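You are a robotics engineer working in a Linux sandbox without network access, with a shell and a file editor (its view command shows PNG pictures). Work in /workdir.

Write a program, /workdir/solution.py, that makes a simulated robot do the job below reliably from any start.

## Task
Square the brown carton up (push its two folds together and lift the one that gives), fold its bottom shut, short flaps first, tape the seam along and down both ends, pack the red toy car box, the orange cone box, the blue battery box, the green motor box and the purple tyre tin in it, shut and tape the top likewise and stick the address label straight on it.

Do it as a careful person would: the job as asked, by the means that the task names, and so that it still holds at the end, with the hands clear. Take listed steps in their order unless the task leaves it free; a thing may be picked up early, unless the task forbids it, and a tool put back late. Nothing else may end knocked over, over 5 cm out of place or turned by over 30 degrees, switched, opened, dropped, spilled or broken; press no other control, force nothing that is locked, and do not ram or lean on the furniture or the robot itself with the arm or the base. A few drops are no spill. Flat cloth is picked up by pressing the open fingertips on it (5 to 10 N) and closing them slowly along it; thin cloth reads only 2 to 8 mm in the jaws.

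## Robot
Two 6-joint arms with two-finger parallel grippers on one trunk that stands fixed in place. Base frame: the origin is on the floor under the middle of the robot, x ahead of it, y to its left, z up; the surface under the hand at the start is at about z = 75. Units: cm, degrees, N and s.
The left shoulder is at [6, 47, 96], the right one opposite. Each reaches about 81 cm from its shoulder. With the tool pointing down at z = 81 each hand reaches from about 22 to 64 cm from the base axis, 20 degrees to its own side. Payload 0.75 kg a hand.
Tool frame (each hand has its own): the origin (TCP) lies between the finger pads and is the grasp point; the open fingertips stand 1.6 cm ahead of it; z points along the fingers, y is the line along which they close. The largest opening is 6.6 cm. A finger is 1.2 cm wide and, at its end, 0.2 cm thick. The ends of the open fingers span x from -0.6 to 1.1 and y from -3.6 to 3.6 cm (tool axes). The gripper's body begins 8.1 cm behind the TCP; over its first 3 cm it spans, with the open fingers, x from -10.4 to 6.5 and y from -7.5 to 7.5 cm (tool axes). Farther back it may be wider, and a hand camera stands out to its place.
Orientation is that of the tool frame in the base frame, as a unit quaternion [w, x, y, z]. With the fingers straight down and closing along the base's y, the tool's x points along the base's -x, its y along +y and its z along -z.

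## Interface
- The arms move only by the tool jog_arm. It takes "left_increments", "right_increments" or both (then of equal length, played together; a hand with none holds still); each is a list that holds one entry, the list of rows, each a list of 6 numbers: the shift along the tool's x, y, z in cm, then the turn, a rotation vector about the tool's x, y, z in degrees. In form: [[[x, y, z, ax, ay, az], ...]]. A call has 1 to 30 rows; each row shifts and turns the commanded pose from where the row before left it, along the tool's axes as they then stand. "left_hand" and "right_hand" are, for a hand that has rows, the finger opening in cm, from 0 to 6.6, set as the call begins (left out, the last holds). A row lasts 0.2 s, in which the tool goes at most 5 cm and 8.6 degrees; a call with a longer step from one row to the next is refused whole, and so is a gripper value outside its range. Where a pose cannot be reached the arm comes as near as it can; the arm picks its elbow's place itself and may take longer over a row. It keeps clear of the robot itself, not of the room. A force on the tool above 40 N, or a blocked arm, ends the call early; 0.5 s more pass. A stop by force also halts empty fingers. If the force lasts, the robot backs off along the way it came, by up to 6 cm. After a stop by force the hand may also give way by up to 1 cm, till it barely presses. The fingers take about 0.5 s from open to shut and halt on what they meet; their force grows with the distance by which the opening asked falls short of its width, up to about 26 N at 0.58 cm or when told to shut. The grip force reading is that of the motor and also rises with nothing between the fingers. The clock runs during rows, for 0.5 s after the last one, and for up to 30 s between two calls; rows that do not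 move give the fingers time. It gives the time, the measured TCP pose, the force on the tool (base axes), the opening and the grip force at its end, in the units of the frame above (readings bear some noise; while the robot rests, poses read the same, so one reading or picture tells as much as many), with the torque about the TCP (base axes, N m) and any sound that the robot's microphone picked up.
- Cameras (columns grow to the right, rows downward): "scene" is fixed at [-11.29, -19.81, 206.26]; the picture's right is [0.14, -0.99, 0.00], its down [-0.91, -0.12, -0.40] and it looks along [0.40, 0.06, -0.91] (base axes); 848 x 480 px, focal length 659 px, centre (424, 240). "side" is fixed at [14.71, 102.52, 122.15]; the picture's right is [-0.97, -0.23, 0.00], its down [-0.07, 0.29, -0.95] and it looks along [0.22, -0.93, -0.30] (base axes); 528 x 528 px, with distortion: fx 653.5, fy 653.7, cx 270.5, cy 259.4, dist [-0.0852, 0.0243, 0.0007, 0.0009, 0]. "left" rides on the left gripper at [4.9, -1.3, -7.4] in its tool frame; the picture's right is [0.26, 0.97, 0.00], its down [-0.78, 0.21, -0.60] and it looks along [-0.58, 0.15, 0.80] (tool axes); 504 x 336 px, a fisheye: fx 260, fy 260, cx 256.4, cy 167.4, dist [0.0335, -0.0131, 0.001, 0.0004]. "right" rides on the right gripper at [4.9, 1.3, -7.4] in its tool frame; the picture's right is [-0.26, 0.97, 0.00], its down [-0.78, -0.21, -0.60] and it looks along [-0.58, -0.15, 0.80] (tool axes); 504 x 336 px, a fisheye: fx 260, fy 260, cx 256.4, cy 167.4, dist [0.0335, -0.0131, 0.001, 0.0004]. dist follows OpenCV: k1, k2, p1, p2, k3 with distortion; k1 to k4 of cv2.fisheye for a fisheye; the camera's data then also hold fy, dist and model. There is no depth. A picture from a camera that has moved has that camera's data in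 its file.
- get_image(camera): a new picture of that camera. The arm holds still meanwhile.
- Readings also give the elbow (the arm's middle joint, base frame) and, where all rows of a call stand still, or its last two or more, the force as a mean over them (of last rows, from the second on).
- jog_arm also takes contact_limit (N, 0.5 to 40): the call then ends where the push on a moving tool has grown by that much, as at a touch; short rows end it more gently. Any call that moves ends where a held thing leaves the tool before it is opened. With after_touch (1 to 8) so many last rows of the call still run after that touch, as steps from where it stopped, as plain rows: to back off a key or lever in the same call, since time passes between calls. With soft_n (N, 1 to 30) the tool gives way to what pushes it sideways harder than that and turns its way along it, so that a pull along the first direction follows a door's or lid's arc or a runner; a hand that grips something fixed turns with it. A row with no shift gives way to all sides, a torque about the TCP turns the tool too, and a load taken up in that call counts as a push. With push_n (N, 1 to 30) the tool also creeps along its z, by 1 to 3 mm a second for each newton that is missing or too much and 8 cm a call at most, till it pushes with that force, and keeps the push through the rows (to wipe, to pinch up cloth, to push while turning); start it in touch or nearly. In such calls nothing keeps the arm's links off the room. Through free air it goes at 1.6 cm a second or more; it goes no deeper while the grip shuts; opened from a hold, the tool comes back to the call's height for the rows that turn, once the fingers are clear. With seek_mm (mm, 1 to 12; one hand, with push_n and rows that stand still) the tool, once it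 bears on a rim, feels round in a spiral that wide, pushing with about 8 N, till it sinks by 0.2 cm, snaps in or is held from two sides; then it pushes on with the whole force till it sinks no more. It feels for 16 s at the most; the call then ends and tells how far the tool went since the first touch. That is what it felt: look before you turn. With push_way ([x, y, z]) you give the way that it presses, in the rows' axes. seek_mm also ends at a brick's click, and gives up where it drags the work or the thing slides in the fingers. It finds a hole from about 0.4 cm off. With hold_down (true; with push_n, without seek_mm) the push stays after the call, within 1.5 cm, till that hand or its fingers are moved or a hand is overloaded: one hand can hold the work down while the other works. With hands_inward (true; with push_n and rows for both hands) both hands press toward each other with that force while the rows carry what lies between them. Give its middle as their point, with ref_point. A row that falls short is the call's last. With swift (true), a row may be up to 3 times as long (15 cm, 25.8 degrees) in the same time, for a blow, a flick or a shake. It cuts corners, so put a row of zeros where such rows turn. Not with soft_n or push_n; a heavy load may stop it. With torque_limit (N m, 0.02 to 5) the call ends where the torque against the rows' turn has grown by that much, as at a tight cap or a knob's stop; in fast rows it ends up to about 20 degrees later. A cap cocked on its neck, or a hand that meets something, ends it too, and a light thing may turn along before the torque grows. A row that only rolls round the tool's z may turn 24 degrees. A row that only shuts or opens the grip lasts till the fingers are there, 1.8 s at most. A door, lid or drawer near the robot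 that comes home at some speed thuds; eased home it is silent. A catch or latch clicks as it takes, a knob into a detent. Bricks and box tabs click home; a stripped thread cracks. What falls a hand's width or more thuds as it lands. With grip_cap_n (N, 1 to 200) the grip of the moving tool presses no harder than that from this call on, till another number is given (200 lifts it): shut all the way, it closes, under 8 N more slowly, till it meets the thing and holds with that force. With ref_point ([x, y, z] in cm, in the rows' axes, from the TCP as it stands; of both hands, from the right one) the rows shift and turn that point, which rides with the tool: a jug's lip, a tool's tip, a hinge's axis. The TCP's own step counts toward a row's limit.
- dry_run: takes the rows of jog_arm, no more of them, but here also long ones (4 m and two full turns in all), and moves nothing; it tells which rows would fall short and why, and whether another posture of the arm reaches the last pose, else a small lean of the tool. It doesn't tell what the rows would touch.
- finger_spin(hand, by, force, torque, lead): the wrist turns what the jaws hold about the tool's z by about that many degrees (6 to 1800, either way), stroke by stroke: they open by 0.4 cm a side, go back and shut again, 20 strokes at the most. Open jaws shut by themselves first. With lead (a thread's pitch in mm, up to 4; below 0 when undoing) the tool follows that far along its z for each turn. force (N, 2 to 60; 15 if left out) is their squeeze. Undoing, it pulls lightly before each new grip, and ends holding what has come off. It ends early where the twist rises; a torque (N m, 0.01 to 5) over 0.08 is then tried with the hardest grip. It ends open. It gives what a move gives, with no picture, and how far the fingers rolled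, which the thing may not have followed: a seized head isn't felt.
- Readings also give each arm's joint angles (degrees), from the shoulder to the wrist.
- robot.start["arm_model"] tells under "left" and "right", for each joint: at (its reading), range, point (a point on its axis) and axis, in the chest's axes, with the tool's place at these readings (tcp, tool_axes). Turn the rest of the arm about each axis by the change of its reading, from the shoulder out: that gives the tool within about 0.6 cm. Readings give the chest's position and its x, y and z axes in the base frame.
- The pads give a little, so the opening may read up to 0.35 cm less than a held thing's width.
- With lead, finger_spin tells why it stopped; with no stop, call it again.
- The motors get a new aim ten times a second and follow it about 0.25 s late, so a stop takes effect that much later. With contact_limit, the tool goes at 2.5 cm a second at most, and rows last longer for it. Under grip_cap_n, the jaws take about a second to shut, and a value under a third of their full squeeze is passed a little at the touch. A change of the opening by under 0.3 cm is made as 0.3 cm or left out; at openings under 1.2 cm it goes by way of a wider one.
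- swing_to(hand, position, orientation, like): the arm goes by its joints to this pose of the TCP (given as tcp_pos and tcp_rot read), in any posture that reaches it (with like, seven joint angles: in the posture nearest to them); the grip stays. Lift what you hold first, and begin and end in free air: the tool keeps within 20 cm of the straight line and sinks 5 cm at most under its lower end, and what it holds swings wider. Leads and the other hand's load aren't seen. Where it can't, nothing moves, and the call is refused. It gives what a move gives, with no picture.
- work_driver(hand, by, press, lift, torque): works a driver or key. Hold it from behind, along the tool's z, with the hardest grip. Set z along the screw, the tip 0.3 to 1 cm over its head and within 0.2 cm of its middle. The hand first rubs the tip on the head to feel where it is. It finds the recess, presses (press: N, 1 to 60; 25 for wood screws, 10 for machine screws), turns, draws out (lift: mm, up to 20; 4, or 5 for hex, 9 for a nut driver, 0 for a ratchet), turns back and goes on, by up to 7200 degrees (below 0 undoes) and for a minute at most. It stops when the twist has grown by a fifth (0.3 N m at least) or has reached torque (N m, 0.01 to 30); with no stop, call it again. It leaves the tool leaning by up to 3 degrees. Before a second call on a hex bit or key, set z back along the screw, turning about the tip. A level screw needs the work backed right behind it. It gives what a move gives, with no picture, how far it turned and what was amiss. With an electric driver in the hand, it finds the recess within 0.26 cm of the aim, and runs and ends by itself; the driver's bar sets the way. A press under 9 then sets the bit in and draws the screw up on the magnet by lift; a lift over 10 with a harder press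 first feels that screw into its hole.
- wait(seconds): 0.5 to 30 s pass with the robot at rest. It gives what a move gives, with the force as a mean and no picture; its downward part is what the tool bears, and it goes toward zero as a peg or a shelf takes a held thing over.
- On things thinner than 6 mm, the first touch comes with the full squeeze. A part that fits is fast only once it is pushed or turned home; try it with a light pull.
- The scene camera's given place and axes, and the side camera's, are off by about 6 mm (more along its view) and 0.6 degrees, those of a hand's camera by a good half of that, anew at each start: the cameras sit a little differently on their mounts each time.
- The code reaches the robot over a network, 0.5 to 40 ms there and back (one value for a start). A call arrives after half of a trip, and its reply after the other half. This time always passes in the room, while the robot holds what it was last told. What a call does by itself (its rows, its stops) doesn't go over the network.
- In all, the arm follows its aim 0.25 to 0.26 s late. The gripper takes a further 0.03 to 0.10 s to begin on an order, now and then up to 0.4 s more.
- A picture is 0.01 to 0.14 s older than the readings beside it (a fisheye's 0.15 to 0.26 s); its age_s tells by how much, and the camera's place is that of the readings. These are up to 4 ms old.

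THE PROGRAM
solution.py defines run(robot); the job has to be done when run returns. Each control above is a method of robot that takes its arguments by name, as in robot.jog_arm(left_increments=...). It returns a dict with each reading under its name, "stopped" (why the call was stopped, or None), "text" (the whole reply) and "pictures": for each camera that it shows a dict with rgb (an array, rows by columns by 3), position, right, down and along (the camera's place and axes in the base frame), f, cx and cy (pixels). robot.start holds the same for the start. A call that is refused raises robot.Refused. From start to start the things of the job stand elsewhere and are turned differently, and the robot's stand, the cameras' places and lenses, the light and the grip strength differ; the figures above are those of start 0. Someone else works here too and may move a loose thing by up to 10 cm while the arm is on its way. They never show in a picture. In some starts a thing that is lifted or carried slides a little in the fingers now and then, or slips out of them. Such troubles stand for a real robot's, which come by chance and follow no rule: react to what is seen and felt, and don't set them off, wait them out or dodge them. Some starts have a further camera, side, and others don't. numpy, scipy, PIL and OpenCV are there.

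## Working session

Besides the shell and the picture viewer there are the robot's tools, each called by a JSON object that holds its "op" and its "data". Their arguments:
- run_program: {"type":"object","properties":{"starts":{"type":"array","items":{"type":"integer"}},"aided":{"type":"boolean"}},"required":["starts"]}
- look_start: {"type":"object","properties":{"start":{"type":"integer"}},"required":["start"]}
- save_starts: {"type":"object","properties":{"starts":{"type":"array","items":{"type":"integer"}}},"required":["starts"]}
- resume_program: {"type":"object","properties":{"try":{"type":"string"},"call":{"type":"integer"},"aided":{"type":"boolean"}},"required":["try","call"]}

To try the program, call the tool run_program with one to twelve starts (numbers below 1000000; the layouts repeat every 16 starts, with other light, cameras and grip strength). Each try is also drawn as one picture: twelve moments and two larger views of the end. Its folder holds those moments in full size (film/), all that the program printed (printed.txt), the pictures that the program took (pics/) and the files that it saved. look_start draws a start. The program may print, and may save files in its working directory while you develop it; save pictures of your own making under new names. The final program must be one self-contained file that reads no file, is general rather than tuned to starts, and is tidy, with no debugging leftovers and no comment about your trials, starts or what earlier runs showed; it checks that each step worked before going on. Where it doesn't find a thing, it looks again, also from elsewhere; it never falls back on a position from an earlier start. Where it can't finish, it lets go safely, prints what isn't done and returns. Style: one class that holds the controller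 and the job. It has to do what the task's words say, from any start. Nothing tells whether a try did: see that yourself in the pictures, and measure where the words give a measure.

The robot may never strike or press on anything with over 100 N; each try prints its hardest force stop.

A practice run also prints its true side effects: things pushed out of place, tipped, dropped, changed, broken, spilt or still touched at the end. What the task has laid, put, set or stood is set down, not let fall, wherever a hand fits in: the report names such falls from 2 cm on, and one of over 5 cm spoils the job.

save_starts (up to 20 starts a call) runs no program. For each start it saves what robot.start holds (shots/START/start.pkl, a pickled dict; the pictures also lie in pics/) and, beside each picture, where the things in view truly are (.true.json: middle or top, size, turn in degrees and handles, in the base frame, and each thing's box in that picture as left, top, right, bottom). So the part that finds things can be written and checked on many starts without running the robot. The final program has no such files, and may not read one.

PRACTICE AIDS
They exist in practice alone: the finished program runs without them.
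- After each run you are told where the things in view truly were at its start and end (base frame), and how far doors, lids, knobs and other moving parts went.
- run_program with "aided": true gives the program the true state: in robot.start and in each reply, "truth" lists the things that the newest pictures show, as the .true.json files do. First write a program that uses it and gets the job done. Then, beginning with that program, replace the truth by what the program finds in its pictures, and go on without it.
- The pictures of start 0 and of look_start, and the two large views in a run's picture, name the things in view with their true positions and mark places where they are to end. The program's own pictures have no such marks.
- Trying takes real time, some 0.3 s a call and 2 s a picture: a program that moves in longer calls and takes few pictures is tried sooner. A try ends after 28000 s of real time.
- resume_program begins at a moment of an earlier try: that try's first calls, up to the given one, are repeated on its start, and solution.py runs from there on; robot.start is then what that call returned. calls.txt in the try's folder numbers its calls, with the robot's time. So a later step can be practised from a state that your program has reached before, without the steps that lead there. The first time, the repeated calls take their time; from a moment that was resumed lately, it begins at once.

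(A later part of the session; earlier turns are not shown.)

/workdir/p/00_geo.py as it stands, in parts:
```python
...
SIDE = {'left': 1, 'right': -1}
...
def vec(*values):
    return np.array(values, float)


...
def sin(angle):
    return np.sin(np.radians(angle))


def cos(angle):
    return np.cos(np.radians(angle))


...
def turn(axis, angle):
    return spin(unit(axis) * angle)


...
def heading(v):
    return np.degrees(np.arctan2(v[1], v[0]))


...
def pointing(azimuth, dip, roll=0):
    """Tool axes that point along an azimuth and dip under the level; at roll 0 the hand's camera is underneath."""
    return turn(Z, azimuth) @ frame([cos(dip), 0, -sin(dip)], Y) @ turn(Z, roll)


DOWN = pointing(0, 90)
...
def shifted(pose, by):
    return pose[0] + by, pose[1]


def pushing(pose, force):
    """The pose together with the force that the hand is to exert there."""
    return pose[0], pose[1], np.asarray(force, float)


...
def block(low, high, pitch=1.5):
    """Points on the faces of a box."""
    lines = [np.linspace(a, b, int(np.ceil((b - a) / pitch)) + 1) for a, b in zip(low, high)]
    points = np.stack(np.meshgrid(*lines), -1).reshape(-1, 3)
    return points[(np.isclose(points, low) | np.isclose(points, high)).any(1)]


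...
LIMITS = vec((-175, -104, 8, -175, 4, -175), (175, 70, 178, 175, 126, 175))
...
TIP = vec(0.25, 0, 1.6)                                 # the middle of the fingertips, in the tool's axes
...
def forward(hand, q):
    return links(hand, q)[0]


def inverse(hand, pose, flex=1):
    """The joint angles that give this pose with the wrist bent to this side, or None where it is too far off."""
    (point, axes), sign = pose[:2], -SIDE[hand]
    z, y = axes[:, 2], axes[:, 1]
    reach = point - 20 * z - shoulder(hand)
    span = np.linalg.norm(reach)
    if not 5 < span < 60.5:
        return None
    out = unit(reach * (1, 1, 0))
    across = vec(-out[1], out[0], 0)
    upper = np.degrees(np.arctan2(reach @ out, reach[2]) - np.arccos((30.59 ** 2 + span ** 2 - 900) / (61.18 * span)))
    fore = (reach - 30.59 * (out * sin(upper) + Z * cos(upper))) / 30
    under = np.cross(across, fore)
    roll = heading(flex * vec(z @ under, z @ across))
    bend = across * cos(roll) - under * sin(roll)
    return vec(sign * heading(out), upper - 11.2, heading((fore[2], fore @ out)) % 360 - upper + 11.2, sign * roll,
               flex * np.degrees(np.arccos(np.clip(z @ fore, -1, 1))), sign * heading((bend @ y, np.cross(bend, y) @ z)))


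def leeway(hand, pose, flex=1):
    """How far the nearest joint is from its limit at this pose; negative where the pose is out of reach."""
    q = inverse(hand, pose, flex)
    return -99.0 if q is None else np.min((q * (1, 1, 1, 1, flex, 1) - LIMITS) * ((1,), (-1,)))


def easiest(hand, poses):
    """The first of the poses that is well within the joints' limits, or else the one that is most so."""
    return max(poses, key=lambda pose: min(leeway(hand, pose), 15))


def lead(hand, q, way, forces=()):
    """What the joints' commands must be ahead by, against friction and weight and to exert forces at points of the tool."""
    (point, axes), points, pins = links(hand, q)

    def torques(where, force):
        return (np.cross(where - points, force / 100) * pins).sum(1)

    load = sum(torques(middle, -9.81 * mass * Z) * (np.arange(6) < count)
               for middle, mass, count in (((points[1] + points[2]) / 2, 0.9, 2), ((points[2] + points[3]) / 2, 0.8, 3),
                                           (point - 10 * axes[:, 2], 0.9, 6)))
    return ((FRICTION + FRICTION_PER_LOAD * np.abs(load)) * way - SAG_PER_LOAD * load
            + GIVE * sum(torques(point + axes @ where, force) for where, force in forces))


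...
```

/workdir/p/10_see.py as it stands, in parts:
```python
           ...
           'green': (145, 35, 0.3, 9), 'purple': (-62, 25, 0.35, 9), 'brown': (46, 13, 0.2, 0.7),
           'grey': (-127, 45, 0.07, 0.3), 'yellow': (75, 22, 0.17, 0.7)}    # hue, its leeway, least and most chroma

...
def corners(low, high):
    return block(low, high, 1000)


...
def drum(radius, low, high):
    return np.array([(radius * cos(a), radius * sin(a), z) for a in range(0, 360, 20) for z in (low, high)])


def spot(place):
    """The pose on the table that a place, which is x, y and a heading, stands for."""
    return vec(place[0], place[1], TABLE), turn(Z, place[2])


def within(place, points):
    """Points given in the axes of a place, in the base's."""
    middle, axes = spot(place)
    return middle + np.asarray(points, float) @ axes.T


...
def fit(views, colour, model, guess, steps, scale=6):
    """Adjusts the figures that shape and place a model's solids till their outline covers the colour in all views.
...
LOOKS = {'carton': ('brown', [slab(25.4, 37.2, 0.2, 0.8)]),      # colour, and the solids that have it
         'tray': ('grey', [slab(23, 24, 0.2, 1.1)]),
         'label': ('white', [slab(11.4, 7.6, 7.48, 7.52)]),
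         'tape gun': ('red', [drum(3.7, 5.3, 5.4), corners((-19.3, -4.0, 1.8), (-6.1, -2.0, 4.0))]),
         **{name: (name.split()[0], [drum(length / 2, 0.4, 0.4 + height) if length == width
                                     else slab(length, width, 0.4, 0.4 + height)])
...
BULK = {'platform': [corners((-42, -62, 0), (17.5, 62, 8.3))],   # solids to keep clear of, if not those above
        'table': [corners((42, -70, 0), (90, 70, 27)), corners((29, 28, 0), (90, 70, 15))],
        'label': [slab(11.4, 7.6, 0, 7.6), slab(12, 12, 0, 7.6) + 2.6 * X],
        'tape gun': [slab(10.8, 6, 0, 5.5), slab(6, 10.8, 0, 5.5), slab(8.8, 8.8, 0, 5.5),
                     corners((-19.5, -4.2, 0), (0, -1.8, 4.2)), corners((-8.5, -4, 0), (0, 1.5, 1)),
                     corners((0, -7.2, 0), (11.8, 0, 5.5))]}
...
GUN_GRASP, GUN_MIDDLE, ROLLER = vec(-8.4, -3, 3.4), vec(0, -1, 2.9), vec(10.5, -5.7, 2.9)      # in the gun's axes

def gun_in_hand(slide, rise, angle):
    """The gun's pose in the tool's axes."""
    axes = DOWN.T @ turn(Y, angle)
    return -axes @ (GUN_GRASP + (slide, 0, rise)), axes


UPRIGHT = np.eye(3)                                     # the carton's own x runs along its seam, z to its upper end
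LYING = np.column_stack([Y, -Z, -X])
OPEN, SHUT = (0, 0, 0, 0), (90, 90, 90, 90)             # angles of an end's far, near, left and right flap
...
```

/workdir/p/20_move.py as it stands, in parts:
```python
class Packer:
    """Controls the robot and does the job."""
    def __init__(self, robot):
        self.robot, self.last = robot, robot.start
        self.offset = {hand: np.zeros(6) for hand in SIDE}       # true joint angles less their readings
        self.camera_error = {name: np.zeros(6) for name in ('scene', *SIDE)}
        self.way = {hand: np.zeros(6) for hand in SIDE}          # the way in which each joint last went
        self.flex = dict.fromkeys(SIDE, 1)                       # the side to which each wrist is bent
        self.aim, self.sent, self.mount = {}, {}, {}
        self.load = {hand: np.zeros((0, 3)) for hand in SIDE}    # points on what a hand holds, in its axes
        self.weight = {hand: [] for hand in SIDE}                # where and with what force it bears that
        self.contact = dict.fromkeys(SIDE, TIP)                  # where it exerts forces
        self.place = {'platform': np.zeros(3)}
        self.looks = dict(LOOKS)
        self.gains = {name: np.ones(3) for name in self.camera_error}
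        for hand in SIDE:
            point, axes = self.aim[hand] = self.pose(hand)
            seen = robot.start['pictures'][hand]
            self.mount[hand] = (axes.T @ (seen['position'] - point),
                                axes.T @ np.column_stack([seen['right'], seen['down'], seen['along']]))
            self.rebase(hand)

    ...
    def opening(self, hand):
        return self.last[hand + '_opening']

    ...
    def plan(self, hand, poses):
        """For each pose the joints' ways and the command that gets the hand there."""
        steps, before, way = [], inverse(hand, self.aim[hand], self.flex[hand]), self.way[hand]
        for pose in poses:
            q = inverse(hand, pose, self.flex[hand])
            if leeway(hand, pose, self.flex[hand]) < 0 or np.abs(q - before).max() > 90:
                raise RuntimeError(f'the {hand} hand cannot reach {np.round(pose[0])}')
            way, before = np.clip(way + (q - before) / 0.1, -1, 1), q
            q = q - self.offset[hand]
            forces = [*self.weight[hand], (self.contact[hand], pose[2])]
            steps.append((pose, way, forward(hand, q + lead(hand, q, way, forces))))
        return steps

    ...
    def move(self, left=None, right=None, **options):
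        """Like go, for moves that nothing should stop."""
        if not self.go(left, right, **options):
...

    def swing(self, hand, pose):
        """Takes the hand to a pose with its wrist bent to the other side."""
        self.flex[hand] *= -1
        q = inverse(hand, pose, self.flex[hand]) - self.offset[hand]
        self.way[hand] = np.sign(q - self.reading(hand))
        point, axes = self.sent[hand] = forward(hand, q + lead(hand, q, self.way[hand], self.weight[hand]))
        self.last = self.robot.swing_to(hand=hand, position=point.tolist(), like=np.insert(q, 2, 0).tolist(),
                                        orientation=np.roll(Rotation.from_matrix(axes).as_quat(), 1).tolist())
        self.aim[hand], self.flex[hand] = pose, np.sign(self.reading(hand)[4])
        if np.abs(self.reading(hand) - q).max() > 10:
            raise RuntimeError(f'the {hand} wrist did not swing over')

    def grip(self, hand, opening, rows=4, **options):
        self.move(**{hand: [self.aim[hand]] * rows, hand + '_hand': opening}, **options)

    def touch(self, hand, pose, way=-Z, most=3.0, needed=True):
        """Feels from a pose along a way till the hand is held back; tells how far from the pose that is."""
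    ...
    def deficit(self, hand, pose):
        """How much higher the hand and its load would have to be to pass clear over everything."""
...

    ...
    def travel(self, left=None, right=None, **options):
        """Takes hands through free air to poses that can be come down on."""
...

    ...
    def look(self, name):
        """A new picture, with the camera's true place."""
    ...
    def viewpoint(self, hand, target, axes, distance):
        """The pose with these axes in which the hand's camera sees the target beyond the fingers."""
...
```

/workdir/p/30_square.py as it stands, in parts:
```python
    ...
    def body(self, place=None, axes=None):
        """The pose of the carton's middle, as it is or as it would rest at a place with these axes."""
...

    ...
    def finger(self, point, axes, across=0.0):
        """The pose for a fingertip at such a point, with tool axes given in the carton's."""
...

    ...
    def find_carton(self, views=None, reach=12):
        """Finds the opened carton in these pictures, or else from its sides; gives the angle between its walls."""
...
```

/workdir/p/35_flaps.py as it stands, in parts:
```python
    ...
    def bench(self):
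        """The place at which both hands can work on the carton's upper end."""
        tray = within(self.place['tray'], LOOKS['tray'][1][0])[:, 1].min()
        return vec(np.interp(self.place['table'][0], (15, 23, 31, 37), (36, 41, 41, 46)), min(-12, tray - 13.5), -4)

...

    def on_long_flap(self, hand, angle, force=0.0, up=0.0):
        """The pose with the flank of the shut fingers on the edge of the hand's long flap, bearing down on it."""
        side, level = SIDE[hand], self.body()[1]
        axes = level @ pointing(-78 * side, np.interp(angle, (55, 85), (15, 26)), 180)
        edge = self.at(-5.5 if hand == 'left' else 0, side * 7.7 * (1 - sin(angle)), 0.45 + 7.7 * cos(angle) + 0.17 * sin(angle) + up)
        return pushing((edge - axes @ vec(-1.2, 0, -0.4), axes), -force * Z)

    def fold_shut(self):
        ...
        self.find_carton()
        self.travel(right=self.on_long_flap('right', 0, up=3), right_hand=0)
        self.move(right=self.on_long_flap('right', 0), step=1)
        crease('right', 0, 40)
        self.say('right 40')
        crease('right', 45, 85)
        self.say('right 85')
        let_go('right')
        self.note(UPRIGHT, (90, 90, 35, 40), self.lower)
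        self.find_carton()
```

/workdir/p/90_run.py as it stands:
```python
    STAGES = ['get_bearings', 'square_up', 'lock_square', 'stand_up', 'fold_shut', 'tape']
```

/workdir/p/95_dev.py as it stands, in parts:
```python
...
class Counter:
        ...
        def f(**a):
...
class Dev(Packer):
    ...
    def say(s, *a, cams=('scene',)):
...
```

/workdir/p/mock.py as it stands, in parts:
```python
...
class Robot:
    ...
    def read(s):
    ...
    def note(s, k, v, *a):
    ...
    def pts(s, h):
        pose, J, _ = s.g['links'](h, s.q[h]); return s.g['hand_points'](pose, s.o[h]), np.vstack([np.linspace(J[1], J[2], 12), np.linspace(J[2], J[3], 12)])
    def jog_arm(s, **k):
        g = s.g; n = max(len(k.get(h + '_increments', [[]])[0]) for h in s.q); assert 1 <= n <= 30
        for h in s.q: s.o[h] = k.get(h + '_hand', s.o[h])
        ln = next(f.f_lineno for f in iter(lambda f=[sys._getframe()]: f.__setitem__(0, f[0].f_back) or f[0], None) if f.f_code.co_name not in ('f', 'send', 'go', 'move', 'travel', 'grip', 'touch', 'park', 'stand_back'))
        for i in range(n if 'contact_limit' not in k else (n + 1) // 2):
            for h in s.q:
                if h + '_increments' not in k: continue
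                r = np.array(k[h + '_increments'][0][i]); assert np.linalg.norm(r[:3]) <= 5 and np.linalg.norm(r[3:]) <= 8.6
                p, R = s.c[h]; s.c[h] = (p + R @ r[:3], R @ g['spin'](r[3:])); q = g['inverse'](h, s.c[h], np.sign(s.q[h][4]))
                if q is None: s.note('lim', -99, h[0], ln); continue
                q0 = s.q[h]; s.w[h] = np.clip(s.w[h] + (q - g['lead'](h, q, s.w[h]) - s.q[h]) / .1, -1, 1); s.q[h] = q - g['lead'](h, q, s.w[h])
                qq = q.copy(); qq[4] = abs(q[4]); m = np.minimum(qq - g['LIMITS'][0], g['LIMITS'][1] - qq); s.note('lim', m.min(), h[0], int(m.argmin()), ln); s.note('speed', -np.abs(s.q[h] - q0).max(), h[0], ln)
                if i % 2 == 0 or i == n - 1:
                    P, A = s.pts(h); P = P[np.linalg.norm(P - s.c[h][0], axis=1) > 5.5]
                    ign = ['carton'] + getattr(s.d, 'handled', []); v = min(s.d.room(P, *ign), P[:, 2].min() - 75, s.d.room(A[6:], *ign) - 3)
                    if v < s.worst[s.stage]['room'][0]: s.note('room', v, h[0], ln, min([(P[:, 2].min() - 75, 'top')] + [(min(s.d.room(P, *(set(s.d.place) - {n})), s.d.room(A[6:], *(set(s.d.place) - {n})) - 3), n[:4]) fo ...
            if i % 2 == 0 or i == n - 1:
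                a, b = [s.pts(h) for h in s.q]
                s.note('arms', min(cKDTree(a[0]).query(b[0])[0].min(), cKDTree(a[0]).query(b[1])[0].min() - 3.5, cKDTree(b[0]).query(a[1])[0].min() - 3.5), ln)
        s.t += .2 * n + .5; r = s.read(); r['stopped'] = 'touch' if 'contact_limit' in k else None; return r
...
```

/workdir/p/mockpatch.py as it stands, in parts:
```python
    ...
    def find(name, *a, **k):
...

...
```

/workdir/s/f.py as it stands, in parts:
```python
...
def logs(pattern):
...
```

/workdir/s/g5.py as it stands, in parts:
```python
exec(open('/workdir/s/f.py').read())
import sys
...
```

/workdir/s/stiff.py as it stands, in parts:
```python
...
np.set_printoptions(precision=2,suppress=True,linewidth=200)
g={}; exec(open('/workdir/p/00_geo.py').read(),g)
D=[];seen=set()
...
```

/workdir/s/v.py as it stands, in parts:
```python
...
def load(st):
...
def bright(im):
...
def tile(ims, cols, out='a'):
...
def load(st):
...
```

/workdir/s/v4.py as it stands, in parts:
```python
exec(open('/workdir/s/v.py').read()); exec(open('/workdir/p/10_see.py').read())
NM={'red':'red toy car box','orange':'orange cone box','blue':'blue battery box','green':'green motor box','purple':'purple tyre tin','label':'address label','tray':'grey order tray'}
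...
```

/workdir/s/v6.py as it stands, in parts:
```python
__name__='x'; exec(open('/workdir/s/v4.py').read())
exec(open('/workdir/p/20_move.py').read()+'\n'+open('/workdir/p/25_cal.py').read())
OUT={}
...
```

View /workdir/v/a.png

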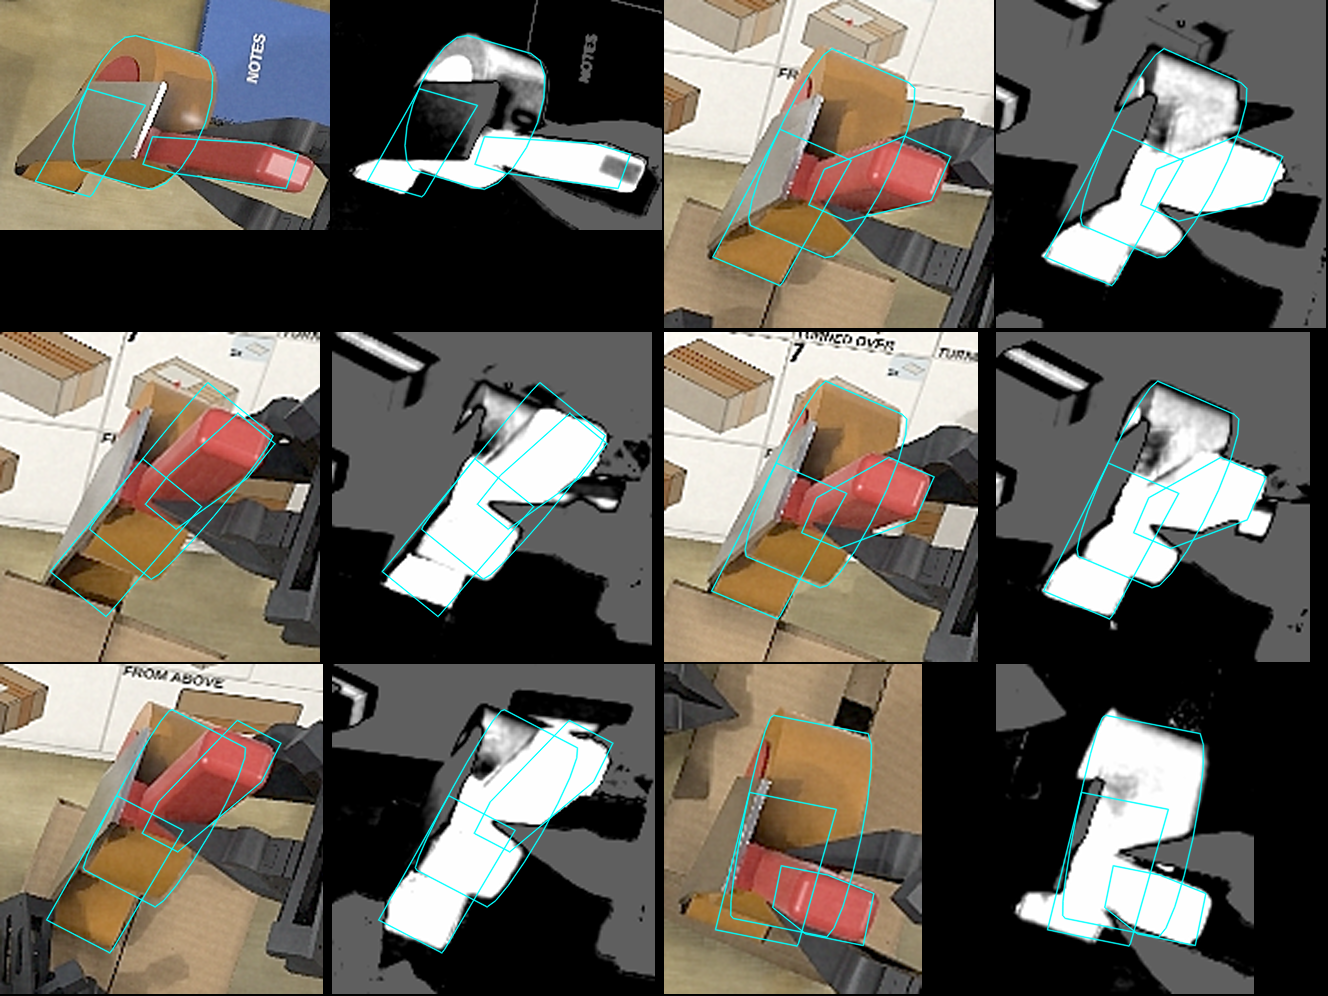

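```bash
cd /workdir && python - <<'E'
s=open('p/10_see.py').read()
a=s.index("def gun_in_hand"); b=s.index("UPRIGHT = np.eye")
s=s[:a].rstrip('\n')+'''
GUN = [drum(5.3, 0.5, 5.3), LOOKS['tape gun'][1][1],                                         # roll, handle and tape
       np.array([(x, y, z) for x, y in ((5, 1.3), (9.4, -6.6), (9.8, -6.8)) for z in (0.5, 5.3)])]

'''+s[b:]
s=s.replace("'grey': (-127","'amber': (21, 38, 0.55, 9),\n           'grey': (-127")
open('p/10_see.py','w').write(s)
s=open('p/20_move.py').read()
a=s.index("    def swing("); b=s.index("    def grip(")
s=s[:a]+s[b:]
s=s.replace("        self.flex = dict.fromkeys(SIDE, 1)                       # the side to which each wrist is bent\n","").replace(", self.flex[hand])",")")
open('p/20_move.py','w').write(s)
s=open('p/00_geo.py').read()
s=s.replace("def inverse(hand, pose, flex=1):","def inverse(hand, pose):").replace(" with the wrist bent to this side","").replace("heading(flex * vec(z @ under, z @ across))","heading((z @ under, z @ across))").replace("flex * np.degrees","np.degrees")
s=s.replace("def leeway(hand, pose, flex=1):","def leeway(hand, pose):").replace("inverse(hand, pose, flex)","inverse(hand, pose)").replace("(q * (1, 1, 1, 1, flex, 1) - LIMITS)","(q - LIMITS)")
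open('p/00_geo.py','w').write(s)
s=open('p/mock.py').read()
s=s.replace("g['inverse'](h, s.c[h], np.sign(s.q[h][4]))","g['inverse'](h, s.c[h])").replace("return s.g['hand_points'](pose, s.o[h]),","return np.vstack([s.g['hand_points'](pose, s.o[h]), s.d.load[h] @ pose[1].T + pose[0]]),")
open('p/mock.py','w').write(s)
E
grep -n flex p/*.py
cat > p/40_tape.py <<'E'

    # ------------------------------------------------------------ the tape gun

    def on_gun(self, place, angle=0):
        """The right hand's pose on the handle of the gun at this place, with the gun tipped up on its roller."""
        pivot = vec(11.6, GUN_GRASP[1], 0)
        return within(place, pivot + turn(Y, angle) @ (GUN_GRASP - pivot)), turn(Z, place[2]) @ DOWN

    def note_gun(self, roller, swing):
        """Takes the gun to be held with its roller at this point of the tool, swung down by this angle between the pads."""
        self.swing, self.contact['right'] = swing, roller
        axes = DOWN.T @ turn(Y, swing)
        self.load['right'] = roller + (np.vstack([block(s.min(0), s.max(0), 3) for s in BULK['tape gun']]) - ROLLER) @ axes.T
        self.weight['right'] = [(roller + axes @ (GUN_MIDDLE - ROLLER), 3.6 * Z)]

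    def sight_gun(self):
        """Learns from above how the gun sits in the hand; tells how far off it was."""
        (point, axes), roller = self.pose('right'), self.contact['right']

        def model(at):
            return [point + axes @ roller + (at[0], at[1], 0) + (points - ROLLER) @ (axes @ DOWN.T @ turn(Y, at[2])).T
                    for points in GUN]

        at, share = fit([self.look('scene')], 'amber', model, vec(0, 0, self.swing), vec(0.7, 0.7, 3))
        if share < 0.4:
            raise RuntimeError('the tape gun is not in the hand')
        self.note_gun(roller + at[:2] @ axes[:2], at[2])
        self.say('sighted', at, share)
        return np.linalg.norm(at[:2])

    def take_gun(self):
        """Grips the handle lightly and lifts it, so that the gun swings down between the pads; then grips hard."""
        self.travel(right=self.viewpoint('right', spot(self.place['tape gun'])[0] - 8 * X, pointing(45, 70), 30), right_hand=5)
        self.find('tape gun', [self.look('scene'), self.look('right')])
        place = self.place['tape gun']
        self.travel(right=shifted(self.on_gun(place), 5 * Z))
        self.move(right=self.on_gun(place), step=1.5)
        self.grip('right', 0, rows=7, touching=['right'], grip_cap_n=9)
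        self.gun_home = self.place.pop('tape gun')
        self.move(right=[pushing(self.on_gun(place, angle), 2 * Z) for angle in range(5, 41, 5)], step=1)
        self.grip('right', 0, touching=['right'], grip_cap_n=200)
        self.note_gun(DOWN.T @ turn(Y, 42) @ (ROLLER - GUN_GRASP) + 0.5 * Z, 42)
        self.move(right=shifted(self.on_gun(place, 42), 5 * Z), step=1)
        self.say('lifted', self.opening('right'))

    def return_gun(self):
        place = self.gun_home
        self.travel(right=shifted(self.on_gun(place, self.swing), 6 * Z))
        self.move(right=self.on_gun(place, self.swing), step=1)
        self.weight['right'], self.load['right'], self.contact['right'] = [], np.zeros((0, 3)), TIP
        self.move(right=[self.on_gun(place, angle) for angle in np.linspace(self.swing, 0, 8)], step=1, touching=['right'])
        self.say('laid')
        self.grip('right', 5)
        self.move(right=shifted(self.on_gun(place), 8 * Z), step=2)
        self.place['tape gun'] = place

    # ------------------------------------------------------------ taping

    def rolling(self, along, high, lean, force=(0, 0), across=0.0):
        """The right hand's pose with the roller over the seam's line, pressing with a force along the seam and upward."""
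        level = self.body()[1]
        axes = level @ turn(Y, -lean) @ np.column_stack([-Z, X, -Y]) @ turn(Y, -self.swing) @ DOWN
        return pushing((self.at(along, across, high) - axes @ self.contact['right'], axes), level @ vec(force[0], 0, force[1]))

    def line_up(self, *where):
        """Brings the roller over the seam's line, by sight."""
        for _ in range(3):
            self.move(right=self.rolling(*where))
            if self.sight_gun() < 0.4:
                break
        self.move(right=self.rolling(*where))

    def holding(self, along, across, high, force=0, dip=27):
        """The left hand's pose with its shut fingers laid over the long flaps."""
        return pushing(self.finger((along, across, 1.2 + high), pointing(-76, dip, 180)), -force * Z)

    def tape(self):
        """Holds the upper end shut and rolls tape up its far wall, along its seam and down its near wall."""
        wall, top, depth = 12.45, 1.9, -4.8
        aloft = [forward('right', vec(10, -5, 75, 0, 110, roll)) for roll in (90, -130)]
        self.travel(left=self.holding(-3, -5, 9), left_hand=0)
        self.move(left=[self.holding(-3, *step) for step in ((-5, 6.5), (-4.6, 4, 8), (-3.6, 1.5, 12), (-3, 0, 19))], step=0.6)
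        self.say('held')
        self.note(UPRIGHT, SHUT, self.lower)
        self.find_carton([self.look('scene')], 3)
        self.move(right=self.rolling(4, 3, 15, across=-20), step=2, angle=5)
        self.move(right=self.rolling(8.5, top + 3.5, 15, across=-12))
        self.line_up(8.5, top + 3.5, 15)
        self.move(right=self.rolling(8.5, top + 1.5, 15))
        sunk = self.touch('right', self.rolling(8.5, top + 1.5, 15), most=4.5) - 1.5
        self.note_gun(self.contact['right'] + sunk * self.aim['right'][1][2], self.swing)
        self.say('felt', sunk)
        self.line_up(8.5, top + 1.2, 15)
        self.move(right=[self.rolling(wall + 1.2, top + 1.2, 20), self.rolling(wall + 1.2, depth, 5), self.rolling(wall, depth, 5)], step=1.5)
        self.move(right=self.rolling(wall, depth, 5, (-6, 0)), step=0.6)
        self.say('far wall', self.last['right_torque'], self.opening('right'))
        self.move(right=self.rolling(wall, -0.3, 12, (-6, 0)), step=0.6)
        self.say('far edge', self.last['right_torque'], self.opening('right'))
        self.move(right=[self.rolling(wall, -0.3, 12), self.rolling(wall + 1, 0, 15), self.rolling(wall + 0.5, top + 1, 20),
                         self.rolling(10.5, top + 1, 15)], step=1)
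        self.move(right=[self.rolling(10.5, top, 15), self.rolling(10.5, top, 15, (0, -8)), self.rolling(3.5, top, 5, (0, -8))], step=0.6)
        self.say('top')
        self.move(left=[self.holding(-3, -3, 0), self.holding(-3, -3, 2), self.holding(0, 5, 2, dip=35), self.holding(0, 5, 0, dip=35),
                        self.holding(0, 5, 0, 19, 35)], step=1)
        self.say('shifted')
        self.move(right=[self.rolling(-10.5, top, 12, (0, -8))], step=0.6)
        self.say('near edge')
        self.move(right=[self.rolling(-10.5, top, 12), self.rolling(-11, top + 4, 12), self.rolling(-6, top + 4, 12, across=-15)], step=2)
        for pose in (*aloft, self.rolling(-wall - 2, top + 6, 60, across=-8)):
            self.travel(right=pose)
        self.line_up(-wall - 2, top + 2, 60)
        self.move(right=[self.rolling(-wall - 1.5, -0.3, 60), self.rolling(-wall, -0.3, 60)], step=1)
        self.move(right=self.rolling(-wall, -0.3, 60, (6.5, 0)), step=0.6)
        self.say('near wall', self.last['right_torque'], self.opening('right'))
        self.move(right=self.rolling(-wall, depth, 60, (6.5, 0)), step=0.6)
        self.say('near foot', self.last['right_torque'], self.opening('right'))
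        self.move(right=[self.rolling(-wall, depth, 60), self.rolling(-wall - 2, depth, 60), self.rolling(-wall - 2, top + 6, 60, across=-8)], step=1.5)
        self.travel(right=aloft[1])
        self.move(left=[self.holding(0, 5, 0, dip=35), self.holding(0, 7, 5, dip=35)], step=1)
        self.say('taped')
E
echo "    STAGES = ['get_bearings', 'square_up', 'lock_square', 'stand_up', 'fold_shut', 'take_gun', 'tape', 'return_gun']" > p/90_run.py
cat >> p/mockpatch.py <<'E'
Packer.sight_gun = lambda s: 0
E
p/b && python p/mock.py | tail -5
```

```text
fold_shut      lim=((15.6,l,4,919),11) arms=((0.6,919),2) room=((7.0,l,24,tabl),2) speed=((-11.0,l,929),12)
take_gun       lim=((25.2,r,2,1000),8) arms=((48.5,1010),2) room=((-3.3,r,1010,tabl),15) speed=((-10.0,r,1003),0)
tape           lim=((14.5,l,4,1070),11) arms=((1.9,1070),0) room=((-2.2,r,1053,tabl),13) speed=((-11.8,l,1048),11)
return_gun     lim=((3.4,r,4,1015),2) arms=((16.8,1015),0) room=((-1.8,r,1015,tabl),2) speed=((-16.3,r,1015),14)
time 293
```

```bash
cd /workdir && sed -n '1070p;1053p;919p' solution.py; dev/m -r 076 2 600 right/0 scene/3 2>/dev/null; ls start0/pics runs/076*/pics | head -40
```

```text
            self.move(**{hand: [self.on_long_flap(hand, angle, np.interp(angle, (35, 60, 85), (8.5, 6, 5.5)))
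        self.move(right=self.rolling(4, 3, 15, across=-20), step=2, angle=5)
        self.move(left=[self.holding(-3, -3, 0), self.holding(-3, -3, 2), self.holding(0, 5, 2, dip=35), self.holding(0, 5, 0, dip=35),
/workdir/runs/076_start11 2 (400, 1200, 3)
runs/076_start11/pics:
116_scene.json
116_scene.png
118_left.json
118_left.png
120_right.json
120_right.png
124_scene.json
124_scene.png
126_scene.json
126_scene.png
128_scene.json
128_scene.png
130_scene.json
130_scene.png
132_scene.json
132_scene.png
134_scene.json
134_scene.png
138_scene.json
138_scene.png
140_scene.json
140_scene.png
142_scene.json
142_scene.png
147_scene.json
147_scene.png
149_left.json
149_left.png
151_right.json
151_right.png
157_scene.json
157_scene.png
159_scene.json
159_scene.png
162_scene.json
162_scene.png
164_left.json
164_left.png
166_right.json
```

View /workdir/start0/pics/000_side.png

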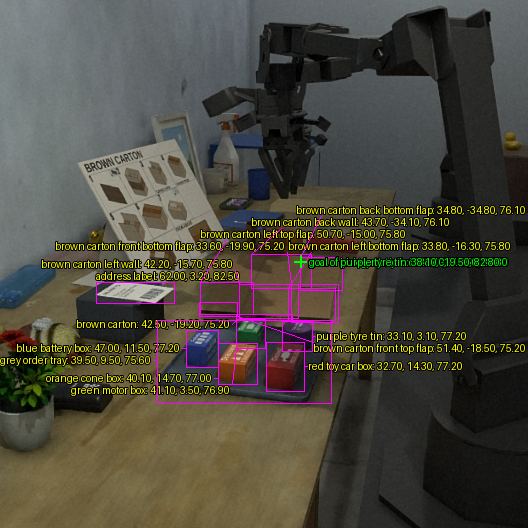

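```bash
cd /workdir && python - <<'E'
s=open('p/10_see.py').read()
s=s.replace("""'table': [corners((42, -70, 0), (90, 70, 27)), corners((29, 28, 0), (90, 70, 15))],""","""'table': [corners((42, -70, 0), (90, 70, 12)), corners((49, -70, 0), (90, 70, 27)), corners((29, 28, 0), (90, 70, 15))],""")
open('p/10_see.py','w').write(s)
s=open('p/40_tape.py').read()
s=s.replace("""        self.travel(right=shifted(self.on_gun(place, self.swing), 6 * Z))
""","""        self.travel(right=aloft(0))
        self.move(right=shifted(self.on_gun(place, self.swing), 6 * Z))
""").replace("""        aloft = [forward('right', vec(10, -5, 75, 0, 110, roll)) for roll in (90, -130)]
""","").replace("(*aloft, self","(aloft(90), aloft(-130), self").replace("aloft[1]","aloft(-130)")
open('p/40_tape.py','w').write(s)
s=open('p/00_geo.py').read()
s=s.replace('''def lead(hand''','''def aloft(roll):
    """A pose in which the right hand is high enough to turn the tape gun round."""
    return forward('right', vec(10, -5, 75, 0, 110, roll))


def lead(hand''')
open('p/00_geo.py','w').write(s)
s=open('p/35_flaps.py').read()
s=s.replace("min(-12, tray - 13.5), -4)","min(-12, tray - 13.5), 2)")
open('p/35_flaps.py','w').write(s)
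E
p/b && python p/mock.py | tail -5
```

```text
fold_shut      lim=((8.2,l,4,924),11) arms=((0.6,924),1) room=((6.8,l,939,plat),8) speed=((-11.1,l,934),1)
take_gun       lim=((25.2,r,2,1005),8) arms=((48.5,1015),2) room=((-3.2,r,1015,tabl),13) speed=((-9.9,r,1008),6)
tape           lim=((7.3,l,4,1075),11) arms=((1.9,1075),1) room=((-1.4,r,1058,tabl),4) speed=((-12.0,l,1053),2)
return_gun     lim=((15.8,r,4,1020),1) arms=((18.4,1020),8) room=((-3.9,r,1022,tabl),13) speed=((-6.8,r,1020),1)
time 293
```

{"op": "resume_program", "data": {"try": "076_start11", "call": 139, "aided": true}}

```text
start 11: the program ran to its end; ended at 288 s after 14 calls; force stops 1, the hardest at 49 N; side effects: parcel gun is still touched; parcel back bottom is still touched; parcel front bottom is still touched; picture: runs/077_start11/film.png
truly, at the start (base frame, cm): brown carton middle [41.1, -3.0, 75.2], turned -92.0 degrees; red toy car box middle [27.7, 29.3, 77.2], turned -90.0 degrees; brown carton inside top [36.6, -2.9, 82.8], turned -92.0 degrees; orange cone box middle [35.1, 29.7, 77.0], turned -90.0 degrees; blue battery box middle [42.0, 26.5, 77.2], turned -90.0 degrees; green motor box middle [36.1, 18.5, 76.9], turned -90.0 degrees; purple tyre tin middle [28.1, 18.1, 77.2], turned -90.0 degrees; address label middle [53.8, 17.8, 82.5], turned -86.0 degrees; grey order tray middle [34.5, 24.5, 75.6], turned -90.0 degrees; brown carton left bottom flap middle [32.7, 0.8, 75.8], turned to 0.0 degrees (shut 90.0, open 0.0); brown carton front bottom flap middle [32.2, -2.7, 75.2], turned to 0.0 degrees (shut 90.0, open 0.0); brown carton left wall middle [41.2, 0.5, 75.8], turned to 2.0 degrees (shut 90.0, open 0.0); label feeder middle [56.4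, 18.0, 78.7], turned -86.0 degrees; remote control middle [56.2, 44.0, 76.3], turned -86.0 degrees; brown carton back bottom flap middle [31.8, -17.7, 76.1], turned to 0.0 degrees (shut 90.0, open 0.0); brown carton left top flap middle [49.7, 0.2, 75.8], turned to 0.0 degrees (shut 90.0, open 0.0)
truly, at the end (base frame, cm): brown carton middle [40.2, -3.5, 87.5], turned 169.0 degrees; red toy car box middle [27.7, 29.3, 77.2], turned -90.0 degrees; orange cone box middle [35.1, 29.7, 77.0], turned -90.0 degrees; blue battery box middle [42.0, 26.5, 77.2], turned -90.0 degrees; green motor box middle [36.1, 18.5, 76.9], turned -90.0 degrees; purple tyre tin middle [28.1, 18.1, 77.2], turned -90.0 degrees; address label middle [53.8, 17.8, 82.5], turned -86.0 degrees; brown carton back bottom flap middle [37.3, -14.8, 95.1], turned to 60.9 degrees (shut 90.0, open 0.0); brown carton right bottom flap middle [31.2, -9.5, 92.7], turned to 88.9 degrees (shut 90.0, open 0.0); red tape gun middle [48.7, -40.0, 91.5], turned 7.0 degrees; brown carton front bottom flap middle [39.6, -6.3, 94.8], turned to 57.3 degrees (shut 90.0, open 0.0); brown carton back wall middle [36.6, -18.4, 88.4], turned to 92.6 degrees (shut 90.0, open 0.0); brown carton right wall middle [27.4, -8.9, 87.9], turned to 87.4 degrees (shut 90.0, open 0.0); brown carton left bottom flap middle [45.7, -11.9, 92.7], turned to 88.9 degrees (shut 90.0, open 0.0); brown carton left wall middle [49.4, -13.1, 87.9], turned to 87.4 degrees (shut 90.0, open 0.0); brown carton back top flap middle [36.5, -19.0, 79.5], turned to -1.0 degrees (shut 90.0, open 0.0)
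truly, parts that move: brown carton left bottom flap turns from 90 (shut) to 0 (open) degrees: 0 at the start, 0 to 108.3 on the way, 88.9 at the end; brown carton front bottom flap turns from 90 (shut) to 0 (open) degrees: 0 at the start, -3.3 to 90.2 on the way, 57.3 at the end; brown carton left wall turns from 90 (shut) to 0 (open) degrees: 2 at the start, 2 to 89.7 on the way, 87.4 at the end; brown carton back bottom flap turns from 90 (shut) to 0 (open) degrees: 0 at the start, -5.3 to 87.1 on the way, 60.9 at the end; brown carton left top flap turns from 90 (shut) to 0 (open) degrees: 0 at the start, 0 to 0 on the way, 0 at the end; brown carton right bottom flap turns from 90 (shut) to 0 (open) degrees: -0 at the start, -0 to 108.4 on the way, 88.9 at the end; brown carton back wall turns from 90 (shut) to 0 (open) degrees: 96.3 at the start, 90.3 to 96.3 on the way, 92.6 at the end; brown carton right wall turns from 90 (shut) to 0 (open) degrees: 83.7 at the start, 83.7 to 89.7 on the way, 87.4 at the end
from 076_start11/state_139.pkl
 #144 found tape gun [ 46.7 -38.3   7.7] 0.1 
 #150 lifted 2.16 l[-0.   0.   0.3] r[-0.1 -0.2 -0.3] C[39.9, -4.9, 87.6] 169.0 t90 bb=43 fb=40 rb=89 roller[ 25.7 -27.3 -11.3] lean [42.3 11.3] swing 45.0 off[ 1.4 -0.8  0.9]
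== take_gun #151 t=277
   STOP 153 stopped in row 17 (left hand): the force on the tool passed 
FAIL tape 153 an arm was stopped on its way
```

```bash
cd /workdir && cat > x/hold.py <<'E'
def exp(s):
    target = s.at(-3, 0, 3)
    s.travel(right=easiest('right', [s.viewpoint('right', target, pointing(az, dip, roll), 26) for az, dip in ((150, 20), (140, 25), (130, 25), (20, 15), (30, 20)) for roll in (180, 0, 90, -90) if s.deficit('right', s.viewpoint('right', target, pointing(az, dip, roll), 26)) < 0]))
    s.travel(left=s.holding(-3, -5, 9), left_hand=0)
    for step in ((-5, 6.5), (-4.9, 5.7, 2), (-4.75, 4.8, 5), (-4.6, 4, 8), (-4.3, 3.2, 9), (-4, 2.4, 10), (-3.6, 1.5, 12), (-3.3, .7, 15), (-3, 0, 19)):
        s.move(left=s.holding(-3, *step), step=0.6)
        s.say(str(step), s.last['left_force'], cams=('scene', 'right'))
Dev.exp = exp; Packer.STAGES = ['exp']
E
p/x hold 0
```

```text
(no output)
```

{"op": "resume_program", "data": {"try": "076_start11", "call": 139, "aided": true}}

```text
start 11: the program ran to its end; ended at 284 s after 28 calls; force stops 1, the hardest at 43 N; side effects: parcel back bottom is still touched; parcel front bottom is still touched; picture: runs/078_start11/film.png
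truly, at the start (base frame, cm): brown carton middle [41.1, -3.0, 75.2], turned -92.0 degrees; red toy car box middle [27.7, 29.3, 77.2], turned -90.0 degrees; brown carton inside top [36.6, -2.9, 82.8], turned -92.0 degrees; orange cone box middle [35.1, 29.7, 77.0], turned -90.0 degrees; blue battery box middle [42.0, 26.5, 77.2], turned -90.0 degrees; green motor box middle [36.1, 18.5, 76.9], turned -90.0 degrees; purple tyre tin middle [28.1, 18.1, 77.2], turned -90.0 degrees; address label middle [53.8, 17.8, 82.5], turned -86.0 degrees; grey order tray middle [34.5, 24.5, 75.6], turned -90.0 degrees; brown carton left bottom flap middle [32.7, 0.8, 75.8], turned to 0.0 degrees (shut 90.0, open 0.0); brown carton front bottom flap middle [32.2, -2.7, 75.2], turned to 0.0 degrees (shut 90.0, open 0.0); brown carton left wall middle [41.2, 0.5, 75.8], turned to 2.0 degrees (shut 90.0, open 0.0); label feeder middle [56.4, 18.0, 78.7], turned -86.0 degrees; remote control middle [56.2, 44.0, 76.3], turned -86.0 degrees; brown carton back bottom flap middle [31.8, -17.7, 76.1], turned to 0.0 degrees (shut 90.0, open 0.0); brown carton left top flap middle [49.7, 0.2, 75.8], turned to 0.0 degrees (shut 90.0, open 0.0)
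truly, at the end (base frame, cm): brown carton middle [40.2, -3.3, 87.5], turned 169.0 degrees; red toy car box middle [27.7, 29.3, 77.2], turned -90.0 degrees; orange cone box middle [35.1, 29.7, 77.0], turned -90.0 degrees; blue battery box middle [42.0, 26.5, 77.2], turned -90.0 degrees; green motor box middle [36.1, 18.5, 76.9], turned -90.0 degrees; purple tyre tin middle [28.1, 18.1, 77.2], turned -90.0 degrees; address label middle [53.8, 17.8, 82.5], turned -86.0 degrees; brown carton back bottom flap middle [37.3, -14.8, 95.1], turned to 58.0 degrees (shut 90.0, open 0.0); brown carton right bottom flap middle [31.2, -9.3, 92.6], turned to 88.9 degrees (shut 90.0, open 0.0); brown carton front bottom flap middle [39.7, -6.0, 95.0], turned to 52.8 degrees (shut 90.0, open 0.0); brown carton back wall middle [36.6, -18.2, 88.1], turned to 92.6 degrees (shut 90.0, open 0.0); brown carton left bottom flap middle [45.7, -11.9, 92.6], turned to 88.8 degrees (shut 90.0, open 0.0); brown carton right wall middle [27.5, -8.6, 87.8], turned to 87.4 degrees (shut 90.0, open 0.0); brown carton back top flap middle [36.6, -18.6, 79.2], turned to -0.4 degrees (shut 90.0, open 0.0); brown carton right top flap middle [27.4, -8.9, 79.3], turned to 0.0 degrees (shut 90.0, open 0.0); brown carton front top flap middle [40.1, -4.3, 78.7], turned to 9.5 degrees (shut 90.0, open 0.0)
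truly, parts that move: brown carton left bottom flap turns from 90 (shut) to 0 (open) degrees: 0 at the start, 0 to 88.8 on the way, 88.8 at the end; brown carton front bottom flap turns from 90 (shut) to 0 (open) degrees: 0 at the start, 0 to 55.4 on the way, 52.8 at the end; brown carton left wall turns from 90 (shut) to 0 (open) degrees: 2 at the start, 2 to 87.4 on the way, 87.4 at the end; brown carton back bottom flap turns from 90 (shut) to 0 (open) degrees: 0 at the start, 0 to 60.7 on the way, 58 at the end; brown carton left top flap turns from 90 (shut) to 0 (open) degrees: 0 at the start, 0 to 0 on the way, 0 at the end; brown carton back wall turns from 90 (shut) to 0 (open) degrees: 92.6 at the start, 92.6 to 92.6 on the way, 92.6 at the end; brown carton back top flap turns from 90 (shut) to 0 (open) degrees: 1.7 at the start, -0.4 to 1.7 on the way, -0.4 at the end; brown carton front top flap turns from 90 (shut) to 0 (open) degrees: 0.6 at the start, 0.6 to 12.4 on the way, 9.5 at the end
from 076_start11/state_139.pkl
 #143 (-5, 6.5) [0.3, -1.4, 2.5] l[-0.2 -0.   0. ] r[ 0.  -0.   0.2] C[39.9, -4.9, 87.6] 169.0 t90 bb=43 bt=2 fb=40 lb=88 lw=87 rb=89 rw=87 
 #147 (-4.9, 5.7, 2) [0.8, 0.2, 4.4] l[ 0.1  0.2 -0.5] r[ 0.  -0.   0.2] C[39.9, -5.0, 87.7] 169.0 t90 bb=48 bt=2 fb=40 lb=88 rb=89 rw=87 
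 #151 (-4.75, 4.8, 5) [0.1, -3.2, 8.8] l[ 0.1  0.1 -0.4] r[ 0.1 -0.   0.3] C[40.1, -4.1, 87.6] 169.0 t90 bb=55 fb=49 ft=7 lb=89 rb=89 rw=87 
 #155 (-4.6, 4, 8) [2.3, -3.2, 17.2] l[ 0.   0.1 -0.3] r[ 0.1 -0.   0.2] C[40.2, -3.5, 87.5] 169.0 t89 bb=61 fb=55 ft=10 lb=89 rb=89 rw=87 
 #159 (-4.3, 3.2, 9) [3.3, -4.6, 25.9] l[0.1 0.  0.7] r[ 0.1 -0.   0.2] C[40.2, -3.4, 87.5] 169.0 t88 bb=60 fb=55 ft=10 lb=89 rb=89 rw=87 
 #163 (-4, 2.4, 10) [2.3, -4.0, 32.0] l[ 0.  -0.2  1.7] r[ 0.1 -0.   0.2] C[40.2, -3.3, 87.5] 169.0 t89 bb=58 fb=53 ft=12 lb=89 rb=89 rw=87 
   STOP 167 stopped in row 2 (left hand): the force on the tool passed i
FAIL exp 167 an arm was stopped on its way
```

```bash
cd /workdir && cat > s/g6.py <<'E'
exec(open('/workdir/s/f.py').read())
import sys
ims=[cv2.putText(bright(e[2]['rgb']).copy(),e[1],(3,14),0,.5,(0,255,255)) for run,e in logs(sys.argv[1]) if e[0]=='say' and e[2]['name']==sys.argv[2]]
ims=[ims[int(i)] for i in sys.argv[3:]] or ims
tile(ims,3)
E
python s/g6.py '078*' right 0 2 4
```

```text
(no output)
```

View /workdir/v/a.png

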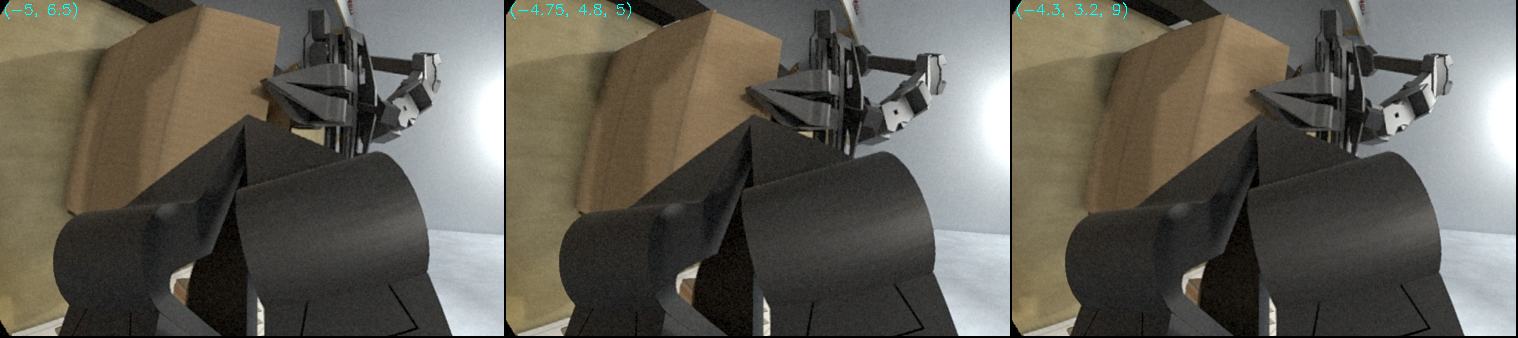

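```bash
cd /workdir && python - <<'E'
s=open('p/35_flaps.py').read()
s=s.replace("def on_long_flap(self, hand, angle, force=0.0, up=0.0):","def on_long_flap(self, hand, angle, force=0.0, up=0.0, along=None):")
s=s.replace("""        edge = self.at(-5.5 if hand == 'left' else 0, side""","""        edge = self.at(along or (-5.5 if hand == 'left' else 0), side""")
s+='''
    def on_face(self, angle, off=0.0):
        """The right hand's pose with its shut fingertips on the creased right flap at this angle, or so far off it."""
        out, force = 0.65 + off, 0 if off else np.interp(angle, (40, 90), (0, 8))
        pose = self.finger((5.5, 5 * sin(angle) - out * cos(angle) - 7.7, 0.45 + 5 * cos(angle) + out * sin(angle)),
                           pointing(80, 55, 180))
        return pushing(pose, self.body()[1] @ (force * vec(0, cos(angle), -sin(angle))))

    def holding(self, along, across, high, force=0, dip=23):
        """The left hand's pose with its shut fingers laid over the long flaps."""
        return pushing(self.finger((along, across, 1.35 + high), pointing(-80, dip, 180)), -force * Z)

    def hold_shut(self):
        """Closes both long flaps, the right one ahead, and leaves the left hand pressing on their seam."""
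        self.find_carton()
        self.travel(left=self.on_long_flap('left', 20, up=3, along=-3), right=self.on_face(20, 3), left_hand=0, right_hand=0)
        angles = range(30, 91, 5)
        self.move(left=[self.on_long_flap('left', angle, np.interp(angle, (35, 85), (0, 6)), along=-3) for angle in angles],
                  right=[self.on_face(min(30 + 1.3 * (angle - 30), 90)) for angle in angles], step=0.7)
        self.say('closed')
        self.move(left=[self.holding(-3, -2.4, 0, 8), self.holding(-3, -2.4, 0, 19)], step=0.5)
        self.move(right=[self.on_face(90, 0.5), self.on_face(90, 3), shifted(self.on_face(90, 7), -12 * Y)], step=2)
        self.say('held')
        self.note(UPRIGHT, SHUT, self.lower)
'''
s=s.replace("""        self.note(UPRIGHT, (90, 90, 35, 40), self.lower)
        self.find_carton()
""","""        self.note(UPRIGHT, (90, 90, 40, 40), self.lower)
""")
open('p/35_flaps.py','w').write(s)
s=open('p/40_tape.py').read()
a=s.index("    def holding("); b=s.index("    def tape(")
s=s[:a]+s[b:]
a=s.index("        self.travel(left=self.holding(-3, -5, 9)"); b=s.index("        self.find_carton([self.look('scene')], 3)")
s=s[:a]+s[b:]
s=s.replace("self.holding(-3, -3, 0), self.holding(-3, -3, 2)","self.holding(-3, -2.4, 0), self.holding(-3, -2.4, 2)")
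open('p/40_tape.py','w').write(s)
E
echo "    STAGES = ['get_bearings', 'square_up', 'lock_square', 'stand_up', 'fold_shut', 'hold_shut', 'take_gun', 'tape', 'return_gun']" > p/90_run.py
p/b && python p/mock.py | tail -6
```

```text
fold_shut      lim=((8.2,l,4,924),11) arms=((0.6,924),1) room=((6.8,l,939,plat),8) speed=((-11.1,l,934),1)
hold_shut      lim=((10.5,l,4,989),11) arms=((5.7,989),1) room=((7.0,l,992,purp),5) speed=((-10.8,l,987),2)
take_gun       lim=((25.2,r,2,1028),8) arms=((16.4,1028),12) room=((-3.2,r,1038,tabl),13) speed=((-9.9,r,1031),6)
tape           lim=((11.4,r,5,1097),1) arms=((2.0,1090),1) room=((-1.4,r,1073,tabl),4) speed=((-7.4,r,1064),11)
return_gun     lim=((15.8,r,4,1043),1) arms=((18.5,1043),2) room=((-3.9,r,1045,tabl),13) speed=((-6.8,r,1043),1)
time 302
```

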